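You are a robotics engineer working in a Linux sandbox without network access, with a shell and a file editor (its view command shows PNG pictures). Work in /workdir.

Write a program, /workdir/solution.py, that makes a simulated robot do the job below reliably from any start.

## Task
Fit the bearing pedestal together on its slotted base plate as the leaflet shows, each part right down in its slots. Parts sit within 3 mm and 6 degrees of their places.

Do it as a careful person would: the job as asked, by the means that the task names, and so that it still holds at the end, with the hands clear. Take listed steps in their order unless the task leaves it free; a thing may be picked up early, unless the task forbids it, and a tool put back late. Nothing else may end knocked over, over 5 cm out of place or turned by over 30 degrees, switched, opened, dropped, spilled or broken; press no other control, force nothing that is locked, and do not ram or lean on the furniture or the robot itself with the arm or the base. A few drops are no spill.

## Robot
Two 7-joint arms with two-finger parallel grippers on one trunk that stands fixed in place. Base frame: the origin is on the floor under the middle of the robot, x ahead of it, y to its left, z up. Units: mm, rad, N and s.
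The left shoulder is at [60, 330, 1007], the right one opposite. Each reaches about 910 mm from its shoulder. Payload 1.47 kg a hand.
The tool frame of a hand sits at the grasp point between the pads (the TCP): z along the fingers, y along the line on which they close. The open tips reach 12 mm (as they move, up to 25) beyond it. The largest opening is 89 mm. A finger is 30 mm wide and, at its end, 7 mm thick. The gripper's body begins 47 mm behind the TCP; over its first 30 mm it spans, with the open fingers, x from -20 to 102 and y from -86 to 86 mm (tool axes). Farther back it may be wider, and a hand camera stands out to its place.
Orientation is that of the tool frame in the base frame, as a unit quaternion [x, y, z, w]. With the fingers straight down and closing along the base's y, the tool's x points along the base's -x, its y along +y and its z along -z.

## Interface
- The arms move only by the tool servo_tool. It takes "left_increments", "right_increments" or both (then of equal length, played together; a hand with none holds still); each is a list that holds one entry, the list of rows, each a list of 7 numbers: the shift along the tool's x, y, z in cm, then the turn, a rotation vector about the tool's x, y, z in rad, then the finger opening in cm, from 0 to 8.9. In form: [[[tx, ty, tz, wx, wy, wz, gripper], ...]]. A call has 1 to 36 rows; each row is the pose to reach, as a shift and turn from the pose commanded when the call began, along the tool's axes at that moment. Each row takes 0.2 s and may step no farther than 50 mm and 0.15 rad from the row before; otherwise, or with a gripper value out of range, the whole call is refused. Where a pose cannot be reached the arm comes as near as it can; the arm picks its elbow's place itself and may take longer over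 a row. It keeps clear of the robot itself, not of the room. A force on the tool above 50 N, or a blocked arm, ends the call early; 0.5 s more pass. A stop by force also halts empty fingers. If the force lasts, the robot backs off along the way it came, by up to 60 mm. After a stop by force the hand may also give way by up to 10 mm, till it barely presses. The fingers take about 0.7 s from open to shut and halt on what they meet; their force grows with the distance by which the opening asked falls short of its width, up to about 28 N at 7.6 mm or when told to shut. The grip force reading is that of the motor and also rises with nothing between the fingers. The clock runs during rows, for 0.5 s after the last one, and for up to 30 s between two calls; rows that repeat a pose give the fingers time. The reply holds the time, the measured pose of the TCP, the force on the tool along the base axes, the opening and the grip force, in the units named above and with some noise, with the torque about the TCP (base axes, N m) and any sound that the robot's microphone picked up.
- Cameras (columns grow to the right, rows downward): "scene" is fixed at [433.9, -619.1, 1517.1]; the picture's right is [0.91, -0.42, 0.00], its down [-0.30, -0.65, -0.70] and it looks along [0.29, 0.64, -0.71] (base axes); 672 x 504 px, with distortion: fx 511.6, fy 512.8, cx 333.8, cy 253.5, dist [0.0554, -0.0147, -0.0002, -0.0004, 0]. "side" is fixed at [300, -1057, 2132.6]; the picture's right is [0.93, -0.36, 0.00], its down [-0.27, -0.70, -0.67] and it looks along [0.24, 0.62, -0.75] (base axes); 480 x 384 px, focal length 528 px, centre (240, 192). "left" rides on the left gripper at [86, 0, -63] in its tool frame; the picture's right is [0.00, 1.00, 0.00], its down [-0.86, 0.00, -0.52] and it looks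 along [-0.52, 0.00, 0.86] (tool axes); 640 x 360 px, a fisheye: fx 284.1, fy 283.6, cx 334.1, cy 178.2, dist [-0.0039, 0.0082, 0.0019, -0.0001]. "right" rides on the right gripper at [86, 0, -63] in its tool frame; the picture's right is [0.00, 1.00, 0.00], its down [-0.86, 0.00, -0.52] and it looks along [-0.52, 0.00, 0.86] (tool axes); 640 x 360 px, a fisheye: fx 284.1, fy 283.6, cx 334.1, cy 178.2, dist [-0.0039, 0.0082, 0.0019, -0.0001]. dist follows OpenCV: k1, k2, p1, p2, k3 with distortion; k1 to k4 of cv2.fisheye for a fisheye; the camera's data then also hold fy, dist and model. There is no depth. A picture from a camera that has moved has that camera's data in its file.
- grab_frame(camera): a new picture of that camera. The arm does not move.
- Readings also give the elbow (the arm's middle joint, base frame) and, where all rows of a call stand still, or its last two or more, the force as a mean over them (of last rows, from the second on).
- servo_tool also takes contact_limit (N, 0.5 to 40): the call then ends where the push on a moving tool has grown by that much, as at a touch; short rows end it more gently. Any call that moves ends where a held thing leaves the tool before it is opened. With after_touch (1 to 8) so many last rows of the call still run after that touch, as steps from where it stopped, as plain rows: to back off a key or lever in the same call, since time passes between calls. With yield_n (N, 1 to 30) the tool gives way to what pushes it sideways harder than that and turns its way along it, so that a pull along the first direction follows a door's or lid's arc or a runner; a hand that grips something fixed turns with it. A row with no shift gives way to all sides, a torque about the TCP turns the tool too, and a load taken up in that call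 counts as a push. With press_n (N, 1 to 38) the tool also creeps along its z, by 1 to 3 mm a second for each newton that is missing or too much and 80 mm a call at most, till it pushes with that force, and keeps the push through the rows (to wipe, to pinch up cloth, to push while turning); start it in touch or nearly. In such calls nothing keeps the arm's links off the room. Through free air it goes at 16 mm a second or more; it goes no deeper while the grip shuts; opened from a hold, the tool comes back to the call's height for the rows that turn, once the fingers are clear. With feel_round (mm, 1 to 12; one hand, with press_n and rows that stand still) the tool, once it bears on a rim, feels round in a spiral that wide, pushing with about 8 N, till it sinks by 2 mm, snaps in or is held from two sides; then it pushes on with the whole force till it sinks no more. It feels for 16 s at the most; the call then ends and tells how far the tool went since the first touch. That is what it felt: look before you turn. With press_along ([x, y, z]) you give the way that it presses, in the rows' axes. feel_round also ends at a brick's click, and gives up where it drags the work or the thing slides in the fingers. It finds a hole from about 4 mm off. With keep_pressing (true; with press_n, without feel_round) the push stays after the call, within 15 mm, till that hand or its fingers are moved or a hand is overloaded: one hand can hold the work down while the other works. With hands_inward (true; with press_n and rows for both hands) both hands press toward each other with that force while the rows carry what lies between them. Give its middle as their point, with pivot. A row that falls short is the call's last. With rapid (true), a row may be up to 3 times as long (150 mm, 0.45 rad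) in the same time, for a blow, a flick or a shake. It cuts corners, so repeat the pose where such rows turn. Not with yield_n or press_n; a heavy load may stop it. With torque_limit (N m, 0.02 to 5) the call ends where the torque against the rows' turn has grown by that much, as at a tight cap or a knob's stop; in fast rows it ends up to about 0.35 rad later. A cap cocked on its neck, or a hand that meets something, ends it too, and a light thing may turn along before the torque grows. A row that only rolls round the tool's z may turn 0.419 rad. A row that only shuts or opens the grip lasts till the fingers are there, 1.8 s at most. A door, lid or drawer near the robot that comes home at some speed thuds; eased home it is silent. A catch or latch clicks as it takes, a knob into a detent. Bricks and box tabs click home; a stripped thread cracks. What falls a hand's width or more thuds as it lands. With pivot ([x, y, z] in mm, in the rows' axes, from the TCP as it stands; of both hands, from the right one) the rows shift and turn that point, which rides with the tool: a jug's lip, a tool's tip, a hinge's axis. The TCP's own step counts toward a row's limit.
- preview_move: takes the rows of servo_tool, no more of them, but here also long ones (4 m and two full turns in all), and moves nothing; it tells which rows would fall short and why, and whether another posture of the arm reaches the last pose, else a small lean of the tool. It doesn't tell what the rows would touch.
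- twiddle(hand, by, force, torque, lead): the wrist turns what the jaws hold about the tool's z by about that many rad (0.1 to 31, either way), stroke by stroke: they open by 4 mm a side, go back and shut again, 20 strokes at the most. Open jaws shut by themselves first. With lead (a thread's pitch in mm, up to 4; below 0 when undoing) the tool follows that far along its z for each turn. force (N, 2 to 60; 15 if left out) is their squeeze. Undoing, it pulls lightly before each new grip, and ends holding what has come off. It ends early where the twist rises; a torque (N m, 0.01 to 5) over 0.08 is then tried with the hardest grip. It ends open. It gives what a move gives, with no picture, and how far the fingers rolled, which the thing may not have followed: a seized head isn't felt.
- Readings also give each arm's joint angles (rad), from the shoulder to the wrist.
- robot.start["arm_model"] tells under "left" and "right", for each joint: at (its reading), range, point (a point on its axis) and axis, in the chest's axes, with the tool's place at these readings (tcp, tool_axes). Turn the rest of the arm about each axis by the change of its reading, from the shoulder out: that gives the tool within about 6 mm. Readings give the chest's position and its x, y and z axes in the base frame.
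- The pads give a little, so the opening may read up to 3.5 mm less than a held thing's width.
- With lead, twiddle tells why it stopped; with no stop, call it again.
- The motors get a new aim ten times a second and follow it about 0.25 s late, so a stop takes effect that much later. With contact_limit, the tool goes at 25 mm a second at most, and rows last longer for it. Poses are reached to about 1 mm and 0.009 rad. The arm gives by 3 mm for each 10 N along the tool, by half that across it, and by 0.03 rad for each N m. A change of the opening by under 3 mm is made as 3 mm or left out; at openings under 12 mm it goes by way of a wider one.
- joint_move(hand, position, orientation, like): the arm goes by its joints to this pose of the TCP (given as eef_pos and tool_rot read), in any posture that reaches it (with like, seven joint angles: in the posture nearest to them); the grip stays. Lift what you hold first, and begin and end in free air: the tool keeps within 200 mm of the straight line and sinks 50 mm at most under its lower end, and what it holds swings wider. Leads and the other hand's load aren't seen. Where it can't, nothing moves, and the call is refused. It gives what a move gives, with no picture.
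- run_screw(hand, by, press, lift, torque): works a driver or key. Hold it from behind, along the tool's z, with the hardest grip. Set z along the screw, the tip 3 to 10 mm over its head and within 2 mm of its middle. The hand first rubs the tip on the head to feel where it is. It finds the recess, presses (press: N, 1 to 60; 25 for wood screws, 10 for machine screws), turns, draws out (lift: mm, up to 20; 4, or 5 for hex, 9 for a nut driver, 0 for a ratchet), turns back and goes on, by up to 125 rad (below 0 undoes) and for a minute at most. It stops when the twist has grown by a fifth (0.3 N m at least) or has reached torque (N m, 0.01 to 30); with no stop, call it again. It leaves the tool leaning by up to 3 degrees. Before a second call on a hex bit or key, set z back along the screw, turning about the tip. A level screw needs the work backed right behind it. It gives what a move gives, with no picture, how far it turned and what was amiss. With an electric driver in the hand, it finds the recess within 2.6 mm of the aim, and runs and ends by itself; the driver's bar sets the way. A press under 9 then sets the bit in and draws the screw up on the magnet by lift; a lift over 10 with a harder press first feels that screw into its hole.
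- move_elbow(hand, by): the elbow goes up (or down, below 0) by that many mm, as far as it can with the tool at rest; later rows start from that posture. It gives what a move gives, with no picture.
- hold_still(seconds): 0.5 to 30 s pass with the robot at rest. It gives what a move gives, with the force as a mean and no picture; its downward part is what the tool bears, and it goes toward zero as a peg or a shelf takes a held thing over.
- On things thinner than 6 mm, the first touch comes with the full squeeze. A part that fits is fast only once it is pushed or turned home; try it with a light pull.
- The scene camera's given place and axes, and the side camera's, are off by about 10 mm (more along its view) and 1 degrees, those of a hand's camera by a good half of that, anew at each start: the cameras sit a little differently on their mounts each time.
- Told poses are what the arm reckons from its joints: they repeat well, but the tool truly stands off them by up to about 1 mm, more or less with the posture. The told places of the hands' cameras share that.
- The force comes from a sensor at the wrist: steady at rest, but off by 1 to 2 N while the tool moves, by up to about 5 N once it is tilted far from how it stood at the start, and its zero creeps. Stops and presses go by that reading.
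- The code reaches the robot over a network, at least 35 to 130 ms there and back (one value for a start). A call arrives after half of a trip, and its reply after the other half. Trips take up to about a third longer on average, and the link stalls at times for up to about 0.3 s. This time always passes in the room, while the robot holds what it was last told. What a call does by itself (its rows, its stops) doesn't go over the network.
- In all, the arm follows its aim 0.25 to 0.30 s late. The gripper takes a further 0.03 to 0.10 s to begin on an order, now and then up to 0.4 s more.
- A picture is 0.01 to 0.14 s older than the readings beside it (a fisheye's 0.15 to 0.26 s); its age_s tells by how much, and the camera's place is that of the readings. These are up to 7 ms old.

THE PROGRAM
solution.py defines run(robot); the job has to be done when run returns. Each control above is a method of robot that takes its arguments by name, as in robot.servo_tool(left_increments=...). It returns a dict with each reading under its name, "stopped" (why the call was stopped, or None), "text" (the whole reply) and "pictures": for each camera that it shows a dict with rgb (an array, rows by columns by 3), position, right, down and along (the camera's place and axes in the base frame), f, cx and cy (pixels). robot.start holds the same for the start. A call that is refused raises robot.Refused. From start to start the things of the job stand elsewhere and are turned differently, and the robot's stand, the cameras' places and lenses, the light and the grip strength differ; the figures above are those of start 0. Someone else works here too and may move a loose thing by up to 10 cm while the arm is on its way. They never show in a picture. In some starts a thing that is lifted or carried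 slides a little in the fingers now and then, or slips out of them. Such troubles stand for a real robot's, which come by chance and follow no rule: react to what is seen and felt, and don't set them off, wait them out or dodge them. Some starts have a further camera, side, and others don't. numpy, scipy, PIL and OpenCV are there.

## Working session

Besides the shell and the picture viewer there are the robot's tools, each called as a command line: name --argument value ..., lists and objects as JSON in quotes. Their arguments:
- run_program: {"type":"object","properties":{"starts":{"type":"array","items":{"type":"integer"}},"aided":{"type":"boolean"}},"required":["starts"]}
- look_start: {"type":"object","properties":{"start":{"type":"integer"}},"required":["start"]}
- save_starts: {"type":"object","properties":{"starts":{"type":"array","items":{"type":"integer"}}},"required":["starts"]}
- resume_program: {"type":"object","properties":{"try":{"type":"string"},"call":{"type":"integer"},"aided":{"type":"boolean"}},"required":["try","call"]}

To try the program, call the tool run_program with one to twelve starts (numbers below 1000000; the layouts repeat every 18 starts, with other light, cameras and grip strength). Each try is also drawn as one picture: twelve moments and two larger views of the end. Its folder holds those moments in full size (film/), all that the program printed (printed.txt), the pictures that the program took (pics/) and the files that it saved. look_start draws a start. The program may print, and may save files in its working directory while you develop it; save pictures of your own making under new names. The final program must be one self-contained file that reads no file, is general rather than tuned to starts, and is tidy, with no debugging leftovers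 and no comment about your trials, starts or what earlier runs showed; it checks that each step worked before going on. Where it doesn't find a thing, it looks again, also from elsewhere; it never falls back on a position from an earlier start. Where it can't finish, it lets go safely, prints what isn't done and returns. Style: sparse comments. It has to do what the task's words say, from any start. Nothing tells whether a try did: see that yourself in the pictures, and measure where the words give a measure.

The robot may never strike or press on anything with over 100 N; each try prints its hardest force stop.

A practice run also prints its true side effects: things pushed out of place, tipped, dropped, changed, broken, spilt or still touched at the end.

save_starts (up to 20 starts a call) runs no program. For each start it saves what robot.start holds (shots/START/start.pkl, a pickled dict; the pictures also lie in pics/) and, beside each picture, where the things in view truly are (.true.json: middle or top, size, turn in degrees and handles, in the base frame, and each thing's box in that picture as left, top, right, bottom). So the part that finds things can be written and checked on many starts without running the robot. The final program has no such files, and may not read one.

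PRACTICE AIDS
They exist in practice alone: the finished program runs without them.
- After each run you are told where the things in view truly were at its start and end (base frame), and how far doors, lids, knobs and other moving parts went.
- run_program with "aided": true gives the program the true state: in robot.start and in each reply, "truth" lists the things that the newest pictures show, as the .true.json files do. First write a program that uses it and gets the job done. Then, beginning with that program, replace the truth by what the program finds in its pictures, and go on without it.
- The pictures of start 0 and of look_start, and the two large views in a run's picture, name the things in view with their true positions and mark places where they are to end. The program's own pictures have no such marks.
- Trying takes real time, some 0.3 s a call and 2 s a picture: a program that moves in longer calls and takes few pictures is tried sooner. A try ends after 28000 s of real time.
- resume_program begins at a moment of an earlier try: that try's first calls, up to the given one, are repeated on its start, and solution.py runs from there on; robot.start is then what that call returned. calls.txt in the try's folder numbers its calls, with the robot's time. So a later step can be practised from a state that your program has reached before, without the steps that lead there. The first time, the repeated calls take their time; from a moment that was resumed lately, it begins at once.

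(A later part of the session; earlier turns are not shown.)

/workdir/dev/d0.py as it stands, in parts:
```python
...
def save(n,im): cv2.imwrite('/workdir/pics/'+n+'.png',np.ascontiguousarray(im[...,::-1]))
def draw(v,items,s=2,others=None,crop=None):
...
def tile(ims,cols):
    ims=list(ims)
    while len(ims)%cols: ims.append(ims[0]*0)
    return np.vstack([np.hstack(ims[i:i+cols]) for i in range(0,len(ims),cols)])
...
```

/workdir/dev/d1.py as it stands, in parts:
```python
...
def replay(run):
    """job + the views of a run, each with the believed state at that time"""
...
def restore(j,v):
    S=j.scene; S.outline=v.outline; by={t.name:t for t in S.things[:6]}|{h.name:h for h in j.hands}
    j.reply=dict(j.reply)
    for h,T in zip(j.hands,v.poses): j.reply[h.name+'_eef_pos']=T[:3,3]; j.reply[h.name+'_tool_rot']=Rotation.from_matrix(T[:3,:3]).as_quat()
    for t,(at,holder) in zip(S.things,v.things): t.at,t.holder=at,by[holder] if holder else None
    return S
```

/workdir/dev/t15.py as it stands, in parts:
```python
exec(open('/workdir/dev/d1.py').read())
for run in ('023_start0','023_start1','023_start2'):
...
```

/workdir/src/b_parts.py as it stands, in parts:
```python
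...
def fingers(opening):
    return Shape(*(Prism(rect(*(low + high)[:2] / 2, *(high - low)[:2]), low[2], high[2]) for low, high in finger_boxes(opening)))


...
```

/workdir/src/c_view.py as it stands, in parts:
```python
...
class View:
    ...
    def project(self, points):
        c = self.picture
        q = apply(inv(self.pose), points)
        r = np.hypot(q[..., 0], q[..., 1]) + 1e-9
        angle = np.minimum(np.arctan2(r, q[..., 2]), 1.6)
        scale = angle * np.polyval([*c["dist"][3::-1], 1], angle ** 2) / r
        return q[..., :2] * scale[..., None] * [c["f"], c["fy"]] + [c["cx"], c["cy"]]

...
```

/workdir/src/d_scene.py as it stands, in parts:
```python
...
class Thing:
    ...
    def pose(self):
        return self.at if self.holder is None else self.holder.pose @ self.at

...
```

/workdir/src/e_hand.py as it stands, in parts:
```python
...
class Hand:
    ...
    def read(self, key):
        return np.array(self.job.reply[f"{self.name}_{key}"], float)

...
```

View /workdir/pics/a.png

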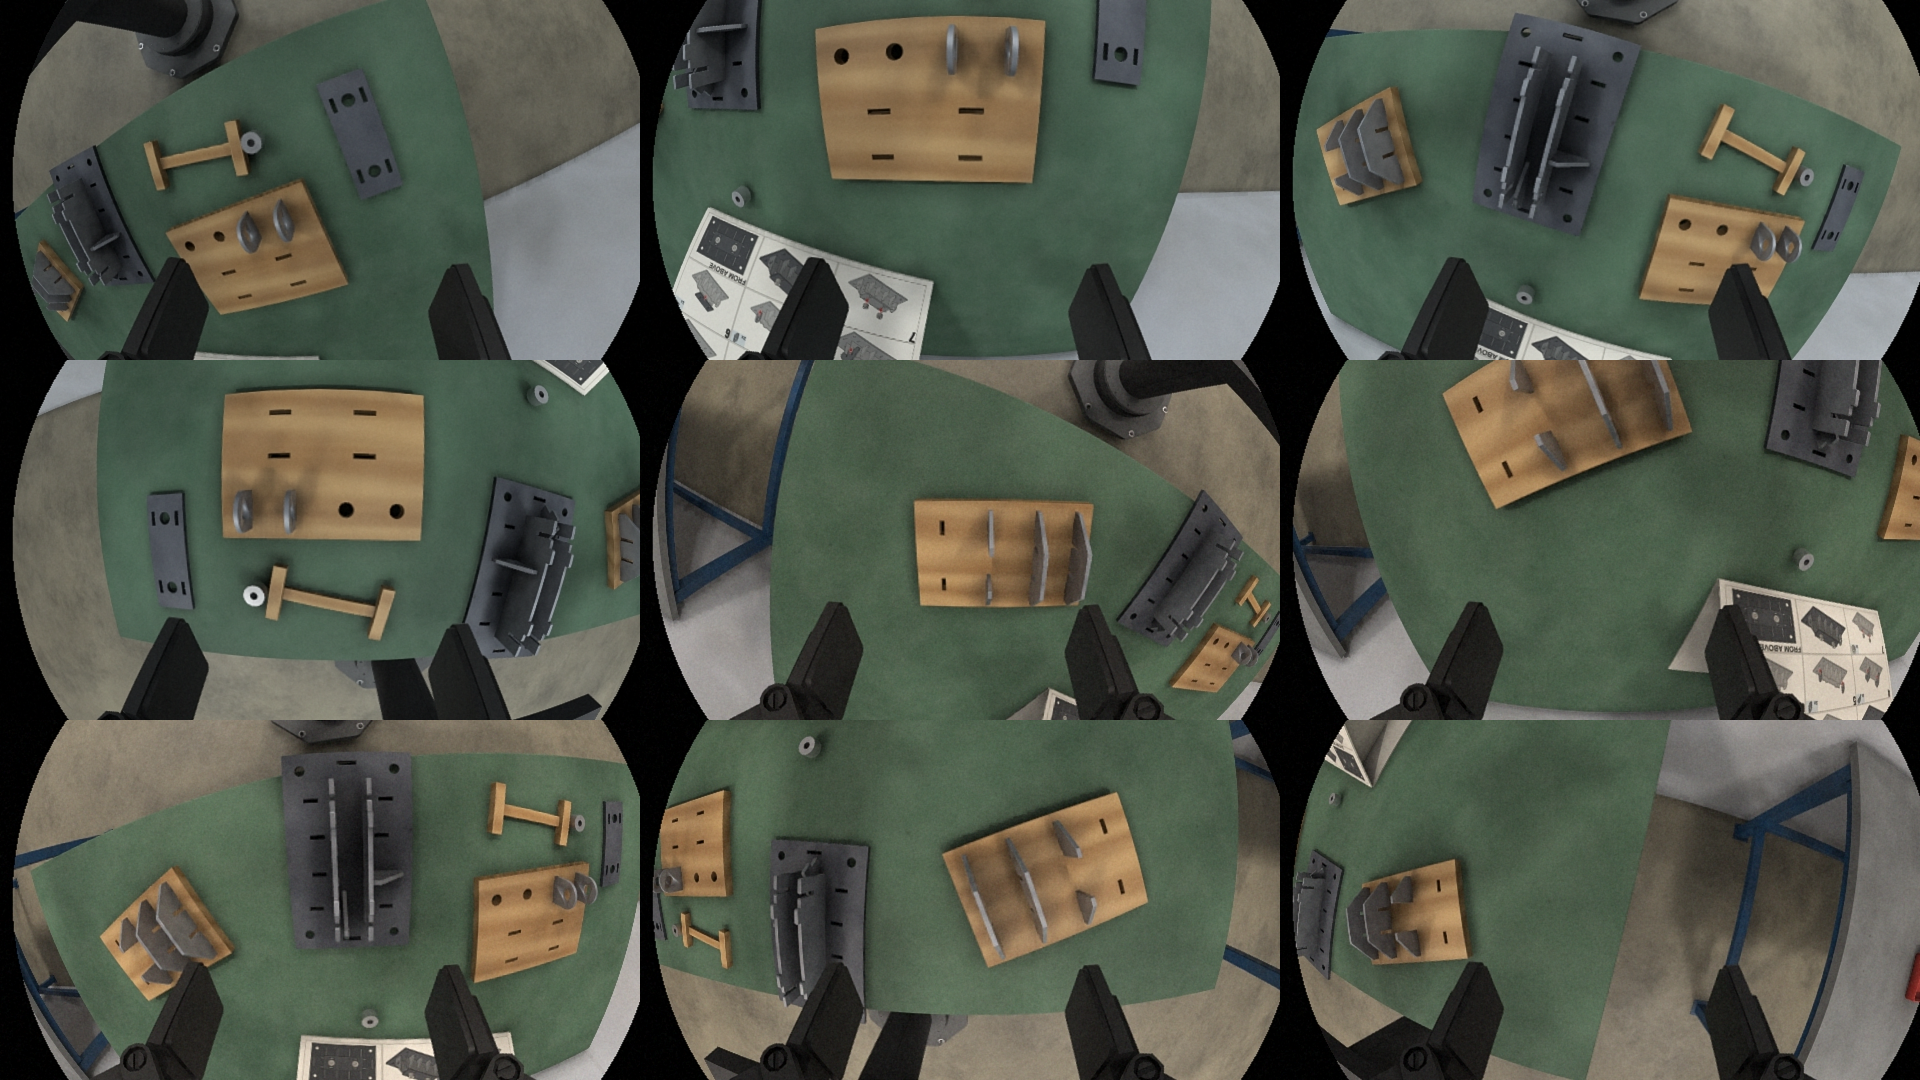

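```bash
cd /workdir; cat > dev/t16.py <<'EOF'
exec(open('/workdir/dev/d1.py').read())
j,V=replay('024_start7')
ims=[]
for n in (650,719,746,774,801,829,860,889):
    A=[v for v in V if v.n<=n][-4:]; S=restore(j,A[-1]); c=np.array([550,-15,752.])
    v=min(A,key=lambda v:np.linalg.norm((v.pose[:3,3]-c)[:2]-[0,-60]))
    u=v.project(c); im=cv2.resize(cv2.getRectSubPix(v.image,(120,120),tuple(map(float,u))),None,fx=4,fy=4,interpolation=cv2.INTER_CUBIC); im=np.clip(im*1.8,0,255).astype(np.uint8)
    cv2.putText(im,str(n),(5,20),0,.7,(255,255,0),2); ims.append(im)
for n in (326,359,392):
    v=[v for v in V if v.n<=n][-1]; S=restore(j,v); p=[t for t in S.things if t.holder in j.hands][0]
    ims.append(draw(v,[(p.shape,p.pose)],3,[(fingers(5),p.holder.pose)],(480,480)))
save('a',tile(ims,4)); print(A[-1].truth[:3])
EOF
python dev/t16.py
```

```text
[{'name': 'slotted base plate', 'centre': [583.0, 33.0, 744.0], 'size': [260.0, 160.0, 8.0], 'yaw': -175.0, 'tilt': 0, 'foot_top_z': [740.0, 748.0]}, {'name': 'long web plate', 'centre': [584.0, 14.0, 778.0], 'size': [180.0, 5.0, 74.0], 'yaw': 5.0, 'tilt': 0, 'foot_top_z': [741.0, 815.0]}, {'name': 'cross rib', 'centre': [653.0, 39.0, 774.0], 'size': [130.0, 5.0, 67.0], 'yaw': -85.0, 'tilt': 0, 'foot_top_z': [741.0, 808.0]}]
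```

View /workdir/pics/a.png

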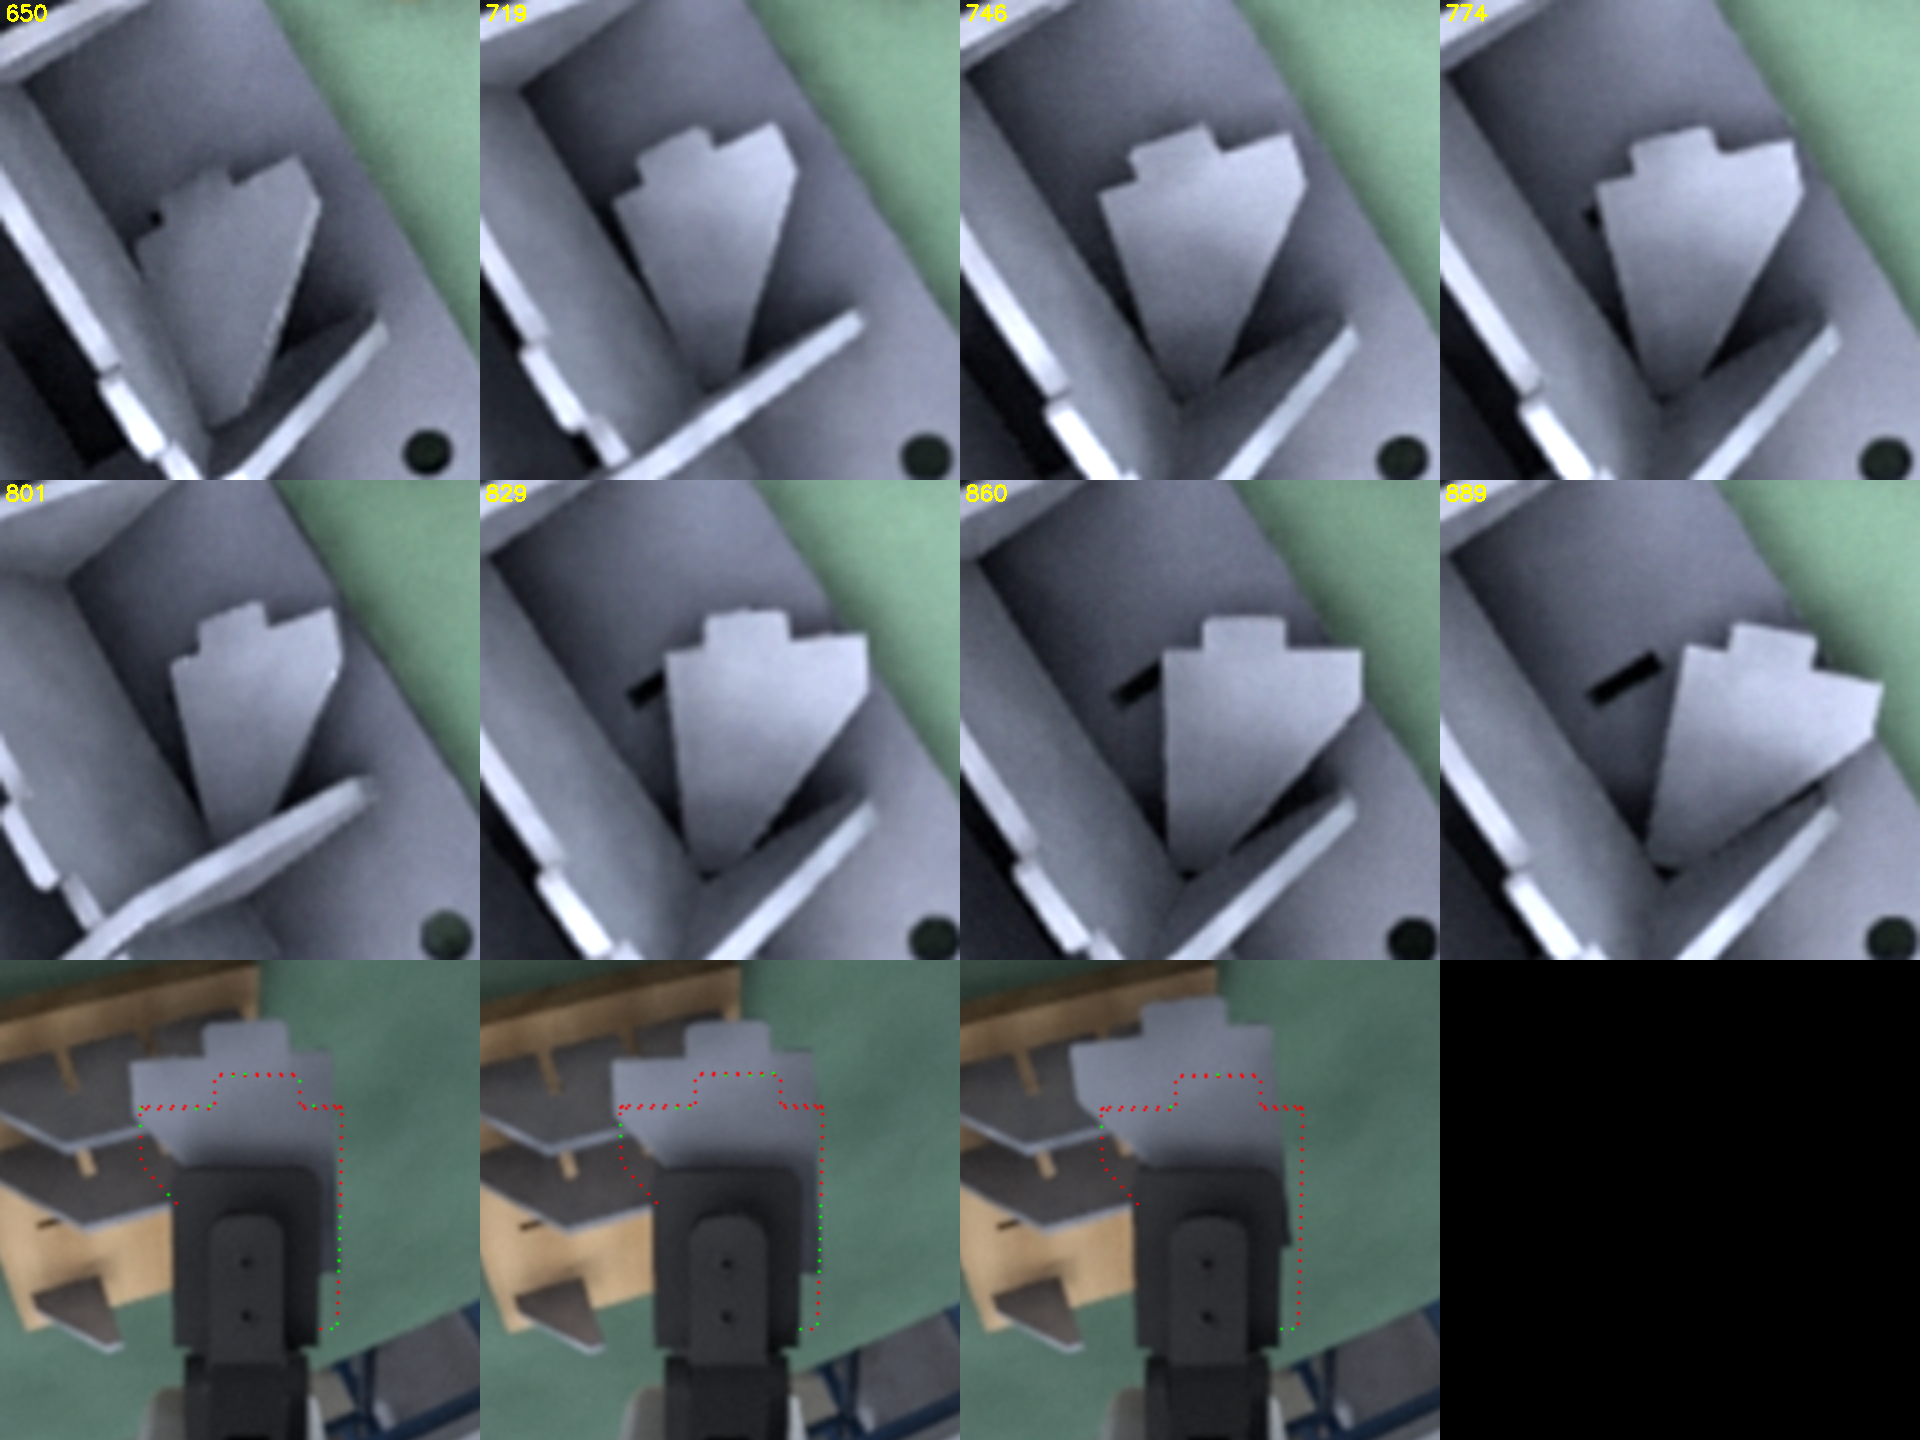

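```bash
cd /workdir; ls src dev runs | head -150; wc -l src/*; cat src/a_geom.py src/b_parts.py
```

```text
dev:
an1.py
cal1.py
cal2.py
cover.pkl
cover.py
d0.py
d1.py
drops.pkl
drops.py
ed.py
h1.py
held.py
lay.py
lib0.py
m17.pkl
o2.py
o3.py
p1.py
p2.py
p3.py
p4.py
patch.py
phys.py
q1.py
q2.py
r1.py
rescue.py
scene0.pkl
scene1.pkl
scene10.pkl
scene11.pkl
scene12.pkl
scene13.pkl
scene14.pkl
scene15.pkl
scene16.pkl
scene17.pkl
scene2.pkl
scene3.pkl
scene4.pkl
scene5.pkl
scene6.pkl
scene7.pkl
scene8.pkl
scene9.pkl
sheet.py
surv.py
t1.py
t10.py
t11.py
t12.py
t13.py
t14.py
t15.py
t16.py
t2.py
t3.py
t4.py
t5.py
t6.py
t7.py
t8.py
v0.py
v1.py
x1.py
x2.py
x3.py
x_common.py
xs.pkl
y1.py

runs:
002_start1
003_start0
004_start17
005_start17
006_start17
007_start0
007_start1
007_start2
007_start3
007_start4
007_start5
007_start6
007_start7
007_start8
008_start10
008_start11
008_start12
008_start13
008_start14
008_start15
008_start16
008_start17
008_start9
009_start17
010_start17
011_start17
012_start17
013_start17
014_start17
015_start17
016_start16
017_start0
017_start1
017_start10
017_start12
017_start13
017_start17
017_start3
017_start9
018_start12
019_start12
020_start12
021_start12
022_start12
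023_start0
023_start1
023_start12
023_start2
023_start3
023_start4
023_start5
023_start9
024_start10
024_start11
024_start13
024_start14
024_start15
024_start6
024_start7
024_start8

src:
a_geom.py
b_parts.py
c_view.py
d_scene.py
e_hand.py
f_plan.py
g_job.py
   183 src/a_geom.py
   163 src/b_parts.py
   348 src/c_view.py
   213 src/d_scene.py
   252 src/e_hand.py
   304 src/f_plan.py
   512 src/g_job.py
  1975 total
import collections
import contextlib
import functools
import itertools

import cv2
import numpy as np
from scipy import ndimage
from scipy.optimize import least_squares
from scipy.spatial import cKDTree
from scipy.spatial.transform import Rotation

X, Y, Z = np.eye(3)
HANDS = ("left", "right")


# ---------------------------------------------------------------- frames

def rot(axis, angle):
    return Rotation.from_rotvec(np.asarray(axis, float) * angle).as_matrix()


def frame(p=(0, 0, 0), R=np.eye(3)):
    T = np.eye(4)
    T[:3, :3], T[:3, 3] = R, p
    return T


def flat(x, y, z, yaw=0.0):
    return frame((x, y, z), rot(Z, yaw))


def inv(T):
    return frame(-T[:3, :3].T @ T[:3, 3], T[:3, :3].T)


def apply(T, points):
    return points @ T[:3, :3].T + T[:3, 3]


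def shifted(T, d):
    return frame(T[:3, 3] + d, T[:3, :3])


def twist(v):
    return frame(v[:3], Rotation.from_rotvec(v[3:]).as_matrix())


def untwist(T):
    return np.r_[T[:3, 3], Rotation.from_matrix(T[:3, :3]).as_rotvec()]


def heading(T):
    return np.arctan2(T[1, 0], T[0, 0])


def unit(v):
    return v / (np.linalg.norm(v, axis=-1, keepdims=True) + 1e-12)


def square(R):
    u, _, vt = np.linalg.svd(R)
    return u @ vt


def levelled(T):
    return flat(*T[:3, 3], heading(T))


def apart(A, B, arm=60.0):
    """How far two poses differ, with a turn counted at this arm's length."""
    way = untwist(inv(A) @ B)
    return np.hypot(np.linalg.norm(way[:3]), arm * np.linalg.norm(way[3:]))


def pointing(azimuth, lean=0.0):
    """Fingers down with the camera behind them as seen along the azimuth, then leaned that way."""
    return rot(Z, azimuth) @ rot(Y, -lean) @ np.diag([-1.0, 1.0, -1.0])


# ---------------------------------------------------------------- shapes

def rect(x, y, dx, dy):
    return np.array([x, y]) + np.array([(-1, -1), (1, -1), (1, 1), (-1, 1)]) * [dx / 2, dy / 2]


def arc(x, y, r, n=24, start=0.0, end=None):
    a = np.linspace(start, 2 * np.pi if end is None else end, n, endpoint=end is not None)
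    return np.c_[x + r * np.cos(a), y + r * np.sin(a)]


def mirrored(half):
    return np.array(list(half) + [(-x, y) for x, y in reversed(half)], float)


def moved_edges(rows, T):
    return np.c_[apply(T, rows[:, :3]), (rows[:, 3:12].reshape(-1, 3, 3) @ T[:3, :3].T).reshape(-1, 9), rows[:, 12]]


UPRIGHT = frame(R=rot(X, np.pi / 2))


class Prism:
    """An outline with holes, drawn out along its z from low to high; place sets it in its shape."""

    def __init__(self, outline, low, high, holes=(), place=np.eye(4)):
        self.low, self.high, self.place = low, high, place
        self.loops = []
        for i, loop in enumerate([outline, *holes]):
            loop = np.asarray(loop, float)
            turning = cv2.contourArea(loop.astype(np.float32), True)
            self.loops.append(loop if (turning > 0) == (i == 0) else loop[::-1])
        self.corner = self.loops[0].min(0) - 30
        size = np.ceil((self.loops[0].max(0) + 30 - self.corner) * 4).astype(int)
        solid = np.zeros(size[::-1], np.uint8)
        cv2.fillPoly(solid, [np.round((k - self.corner) * 64).astype(np.int32) for k in self.loops], 1, shift=4)
        outside = cv2.distanceTransform(1 - solid, cv2.DIST_L2, 5)
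        inside = cv2.distanceTransform(solid, cv2.DIST_L2, 5)
        self.field = (outside - inside + solid) / 4
        self.box = np.r_[self.loops[0].min(0), low], np.r_[self.loops[0].max(0), high]

    def distance(self, p):
        size = np.array(self.field.shape[::-1]) - 1
        cell = (p[..., :2] - self.corner) * 4
        kept = np.clip(cell, 0, size)
        i = (kept + 0.5).astype(int)
        across = self.field[i[..., 1], i[..., 0]] + np.abs(cell - kept).max(-1) / 4
        along = np.maximum(self.low - p[..., 2], p[..., 2] - self.high)
        return np.where((across > 0) & (along > 0), np.hypot(across, along), np.maximum(across, along))

    def hides(self, p, eye):
        d = eye - p
        d[np.abs(d) < 1e-6] = 1e-6
        a, b = (self.box[0] - p) / d, (self.box[1] - p) / d
        enter, leave = np.maximum(np.minimum(a, b).max(1), 0), np.minimum(np.maximum(a, b).min(1), 1)
        hit = leave > enter
        if hit.any():
            t = enter[hit, None] + (leave - enter)[hit, None] * np.linspace(0.01, 0.99, 20) ** 2
            hit[hit] = (self.distance(p[hit, None] + t[..., None] * d[hit, None]) < -0.05).any(1)
        return hit

    def edges(self, step):
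        """Rows of point, tangent, the two face normals and whether it only shows as an outline."""
        rows = []
        for loop in self.loops:
            ends = np.roll(loop, -1, 0)
            tangents = np.c_[unit(ends - loop), np.zeros(len(loop))]
            normals = np.cross(tangents, Z)
            for a, b, t, n, before in zip(loop, ends, tangents, normals, np.roll(normals, 1, 0)):
                count = max(1, int(np.linalg.norm(b - a) / step + 0.4))
                for s in (np.arange(count) + 0.5) / count:
                    rows.append([*(a + s * (b - a)), self.high, *t, *Z, *n, 0])
                    rows.append([*(a + s * (b - a)), self.low, *t, *-Z, *n, 0])
                count = max(1, int((self.high - self.low) / step + 0.4))
                for s in (np.arange(count) + 0.5) / count:
                    rows.append([*a, self.low + s * (self.high - self.low), *Z, *n, *before, n @ before > 0.9])
        return moved_edges(np.array(rows, float), self.place)


class Shape:
    def __init__(self, *prisms, step=3.0):
        self.prisms = prisms
        self.edges = np.vstack([p.edges(step) for p in prisms])
        self.points = self.edges[:, :3]
        self.middle, self.half = (self.points.max(0) + self.points.min(0)) / 2, np.ptp(self.points, axis=0) / 2

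    def distance(self, points):
        return np.min([p.distance(apply(inv(p.place), points)) for p in self.prisms], 0)

    def hides(self, points, eye):
        return np.any([p.hides(apply(inv(p.place), points), apply(inv(p.place), eye)) for p in self.prisms], 0)


class Group:
    """Shapes that stand at fixed places in one frame."""

    def __init__(self, members):
        self.members = members
        self.edges = np.vstack([moved_edges(shape.edges, at) for shape, at in members])
        self.points = self.edges[:, :3]

    def hides(self, points, eye):
        return np.any([shape.hides(apply(inv(at), points), apply(inv(at), eye)) for shape, at in self.members], 0)


# ---------------------------------------------------------------- the parts, their boards and the gripper

def plate(outline, holes=()):
    return Shape(Prism(outline, -2.5, 2.5, holes, UPRIGHT), step=2.5)


def tab(x, length):
    return [(x - length / 2, 0), (x - length / 2, -7), (x + length / 2, -7), (x + length / 2, 0)]


def fourfold(make):
    return [make(a, b) for a in (1, -1) for b in (1, -1)]


BASE = Shape(Prism(rect(0, 0, 260, 160), -8, 0, [
    rect(116, 0, 5.6, 24.6), rect(-116, 0, 5.6, 24.6),
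    *fourfold(lambda a, b: rect(47 * a, 19 * b, 24.6, 5.6)),
    *fourfold(lambda a, b: rect(24 * a, 40 * b, 5.6, 18.6)),
    *fourfold(lambda a, b: rect(70 * a, 46 * b, 5.6, 18.6)),
    *fourfold(lambda a, b: arc(108 * a, 58 * b, 6.6, 16))]), step=4)
WEB = plate(mirrored([*tab(47, 24), (90, 0), (90, 60), (72.9, 60), (72.9, 29.7), (67.1, 29.7), (67.1, 60),
                      (56, 60), (56, 67), (38, 67), (38, 60)]))
RIB = plate(mirrored([(16.1, 0), (16.1, 30.3), (21.9, 30.3), (21.9, 0), *tab(46, 18), (65, 0), (65, 14), (29, 60)]))
GUSSET = plate([(-18, 0), *tab(0, 18), (25, 0), (25, 12), (-8, 50), (-18, 50)])
LUG = plate([(-22, 0), *tab(0, 24), (22, 0), *arc(0, 30, 22, 17, 0, np.pi)], [arc(0, 31, 8.5, 16)])
TOP = Shape(Prism(rect(0, 0, 156, 58), -8, 0, [
    arc(47, 0, 8.4, 20), arc(-47, 0, 8.4, 20), *fourfold(lambda a, b: rect(47 * a, 19 * b, 18.8, 5.8))]))
BOSS = Shape(Prism(arc(0, 0, 13), 0, 18, [arc(0, 0, 5, 16)]), Prism(arc(0, 0, 8, 16), -5.6, 0),
             Prism(arc(0, 0, 6.6, 12), -7, -5.6))
LARGE_BOARD = Shape(Prism(rect(0, 0, 230, 170), -18, 0, [arc(30, -52, 8.5, 16), arc(85, -52, 8.5, 16)]), step=5)
SMALL_BOARD = Shape(Prism(rect(0, 0, 230, 150), -18, 0), step=5)
REST = Shape(Prism(rect(66, 0, 16, 70), -16, 0), Prism(rect(-66, 0, 16, 70), -16, 0), Prism(rect(0, 0, 116, 16), -16, -7))
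REST_OUTLINE = mirrored([(58, -8), (58, -35), (74, -35), (74, 35), (58, 35), (58, 8)])
LEAFLET = Shape(Prism([(0, 0), (130, 0), (130, 265)], -210, 210, place=UPRIGHT), step=12)

NOMINAL_MOUNT = frame((86.1, 0, -63.4), rot(Y, -0.5437) @ rot(Z, np.pi / 2))


def tip_depth(opening):
    return np.interp(opening, [0, 12, 26, 40, 58, 70, 89], [23.6, 24.3, 24.4, 23.3, 20.6, 17.6, 11.6])


def finger_boxes(opening):
    tip, inner = tip_depth(opening), opening / 2
    right = [((-15, inner, tip - 39), (15, inner + 7, tip)),
             ((-8, inner + 7, tip - 39), (8, inner + 14, tip - 9)),
             ((-14, inner + 1, tip - 52), (14, inner + 22, tip - 39)),
             ((-13, inner - 5, -47), (13, inner + 46, tip - 52))]
    flip = np.array([1, -1, 1])
    boxes = [(np.array(a, float), np.array(b, float)) for a, b in right]
    boxes += [(a * flip, b * flip) for a, b in boxes]
    return [(np.minimum(a, b), np.maximum(a, b)) for a, b in boxes]


@functools.cache
def fingers(opening):
    return Shape(*(Prism(rect(*(low + high)[:2] / 2, *(high - low)[:2]), low[2], high[2]) for low, high in finger_boxes(opening)))


@functools.cache
def gripper(opening):
    """Points on the gripper's skin, and the room that each should keep."""
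    body = [((-22, -52, -77), (32, 52, -47)), ((-38, -52, -170), (38, 52, -77)), ((-57, -30, -120), (-30, 30, -82)),
            ((32, -22, -110), (73, 22, -72)), ((73, -22, -98), (110, 22, -62)), ((-50, -50, -300), (50, 50, -170))]
    boxes = [(box, 5, 0.6) for box in finger_boxes(opening)] + [(box, 15, 7.0) for box in body]
    points, margins = [], []
    for (low, high), step, margin in boxes:
        axes = [np.linspace(a, b, int(np.ceil((b - a) / step)) + 1) for a, b in zip(low, high)]
        grid = np.stack(np.meshgrid(*axes, indexing="ij"), -1).reshape(-1, 3)
        points.append(grid[((grid == low) | (grid == high)).any(1)])
        margins.append(np.full(len(points[-1]), margin))
    return np.vstack(points), np.concatenate(margins)


# A grasp's pose is that of the tool in the frame of the part.
Grasp = collections.namedtuple("Grasp", "pose width opening cost")


def grasp_at(tip, R, width, opening, cost):
    return Grasp(frame(tip - tip_depth(width) * R[:, 2], R), width, opening, cost)


def from_above(lows, offsets, leans, width, opening, yaws=(0, 180)):
    """Grasps by the height of the fingers' lowest corner, an offset, a lean in the pads' plane and a turn."""
    grasps = []
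    leans = np.radians(sorted({sign * lean for lean in leans for sign in (1, -1)}))
    for low, x, lean, yaw in itertools.product(lows, offsets, leans, np.radians(yaws)):
        cos = np.cos(lean)
        upright, lying = 15 * (cos - np.cos(2 * lean)), 10.5 - 15 * abs(cos)
        for ahead in [upright] * int(cos > 0.4) + [lying] * int(cos < 0.8):
            tip = rot(Z, yaw) @ [np.sign(lean) * ahead, 0, low + 15 * abs(np.sin(lean))] + x * X
            cost = 0.6 * lows.index(low) + abs(x) / 12 + 3 * abs(lean) + (ahead != upright)
            grasps.append(grasp_at(tip, pointing(yaw, lean), width, opening, cost))
    return grasps


def from_all_sides(prism):
    """Grasps of a plate, however it lies: by its faces, and across its edges."""
    solid = np.argwhere(prism.field < 0)[::40, ::-1] / 4 + prism.corner
    centre, loop = solid.mean(0), prism.loops[0]
    sides = np.roll(loop, -1, 0) - loop
    rim = np.vstack([np.linspace(a, a + side, 2 + int(np.linalg.norm(side))) for a, side in zip(loop, sides)])
    middle, thickness = np.r_[centre, (prism.low + prism.high) / 2], prism.high - prism.low
    normals = {round(np.degrees(np.arctan2(y, x)) + turn) % 360 for x, y in sides if np.hypot(x, y) > 20 for turn in (90, 270)}
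    grasps = {}

    def add(tip, R, width, opening, cost):
        grasps.setdefault((*tip.round(), *R.round(2).flat, opening), grasp_at(tip, R, width, opening, cost))

    for angle, offset in itertools.product(np.radians(sorted({*range(0, 360, 15), *normals})), (0, 8, -8, 16, -16, 28, -28, 50, -50)):
        along, across = rot(Z, angle)[:, :2].T
        side, ahead = ((rim - centre) @ np.c_[across[:2], along[:2]]).T
        strip = np.abs(side - offset) < 15
        if np.sum(np.abs(side - offset) < 5) < 2:
            continue
        near, far = ahead[strip].min(), ahead[strip].max()
        for depth, flip in itertools.product((28, 16), (1, -1)):
            tip = middle + offset * across + (near + depth) * along
            if prism.distance(tip - 7 * along) < -1.5:
                cost = 2 + abs(offset) / 15 + (28 - depth) / 10 + max(0, -near - depth) / 40
                add(tip, np.c_[flip * np.cross(Z, along), flip * Z, along], thickness, thickness + 11, cost)
        one, other = side[strip & (ahead < near + 0.4)], side[strip & (ahead > far - 0.4)]
        first, last = max(one.min(), other.min()), min(one.max(), other.max())
        widths = [np.ptp(ahead[np.abs(side - offset) < half]) for half in (12, 18)]
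        if far - near > 78 or last - first < -2 or max(np.ptp(one), np.ptp(other)) < 7 or np.ptp(widths) > 0.5 or abs(offset) > 30:
            continue
        contact, width = (first + last) / 2, round(far - near)
        for face, lean, short, play in itertools.product((1, -1), np.radians(range(-80, 81, 20)), (-5, 0.9, 2.2), (8, 4)):
            R = rot(along, lean) @ np.c_[face * np.cross(Z, along), along, -face * Z]
            corner = -15 * np.sign(R[2, 0] * face) * R[:, 0] if lean else np.zeros(3)
            tip = middle + (contact if lean else offset) * across + (near + far) / 2 * along - corner
            cost = 4 + abs(contact) / 15 + min(2, 4 * abs(lean)) * (short > 0) + max(0, short) + max(0, 12 - last + first) / 12 - play / 4
            add(tip + face * (short - thickness / 2) * Z, R, width, width + play, cost)
    return [g._replace(pose=prism.place @ g.pose) for g in grasps.values()]


class Kind:
    """One step of the leaflet: a sort of part, its places on the base plate, and the ways to hold it."""

    def __init__(self, name, shape, places, grasps, turns=2, entry=7, aside=0):
        self.name, self.shape, self.places, self.grasps, self.entry, self.aside = name, shape, places, grasps, entry, aside
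        self.turns = [flat(0, 0, 0, 2 * np.pi * i / turns) for i in range(turns)]
        self.plain = min(grasps, key=lambda g: g.cost).pose

    def all_grasps(self):
        return self.grasps + (from_all_sides(self.shape.prisms[0]) if self.shape is not BOSS else [])


QUARTER = np.pi / 2
WEBS = Kind("web", WEB, [flat(0, y, 0) for y in (19, -19)], from_above([30], [0, 12, -12, 24, -24], [0, 10, 20, 30], 5, 24))
GUSSETS = Kind("gusset", GUSSET, fourfold(lambda a, b: flat(24 * a, 40 * b, 0, b * QUARTER)),
               from_above([14, 22], [2, 6], [0, 10, 20], 5, 20), turns=1, aside=3)
RIBS = Kind("rib", RIB, [flat(x, 0, 0, QUARTER) for x in (70, -70)],
            from_above([36, 46], [0], [0, 5], 5, 22) + from_above([18], [40, -40], [0, 15], 5, 20), entry=60)
LUGS = Kind("lug", LUG, [flat(x, 0, 0, QUARTER) for x in (116, -116)], from_above([22, 32], [0], [0, 10, 20, 30], 5, 18))
TOPS = Kind("top plate", TOP, [flat(0, 0, 68)], from_above([-6.6, -5, -3.6, -2.6], [0, 12, -12, 24, -24], [0, 10, 20], 58, 66))
BOSSES = Kind("boss", BOSS, [flat(x, 0, 68) for x in (47, -47)],
              from_above([4, 2], [0], range(0, 136, 15), 26, 40, range(0, 360, 15)), turns=12)
KINDS = [WEBS, GUSSETS, RIBS, LUGS, TOPS, BOSSES]
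DRAGGING = from_above([12, 22, 32], [0], [0, 10, 20], 5, 18)
```

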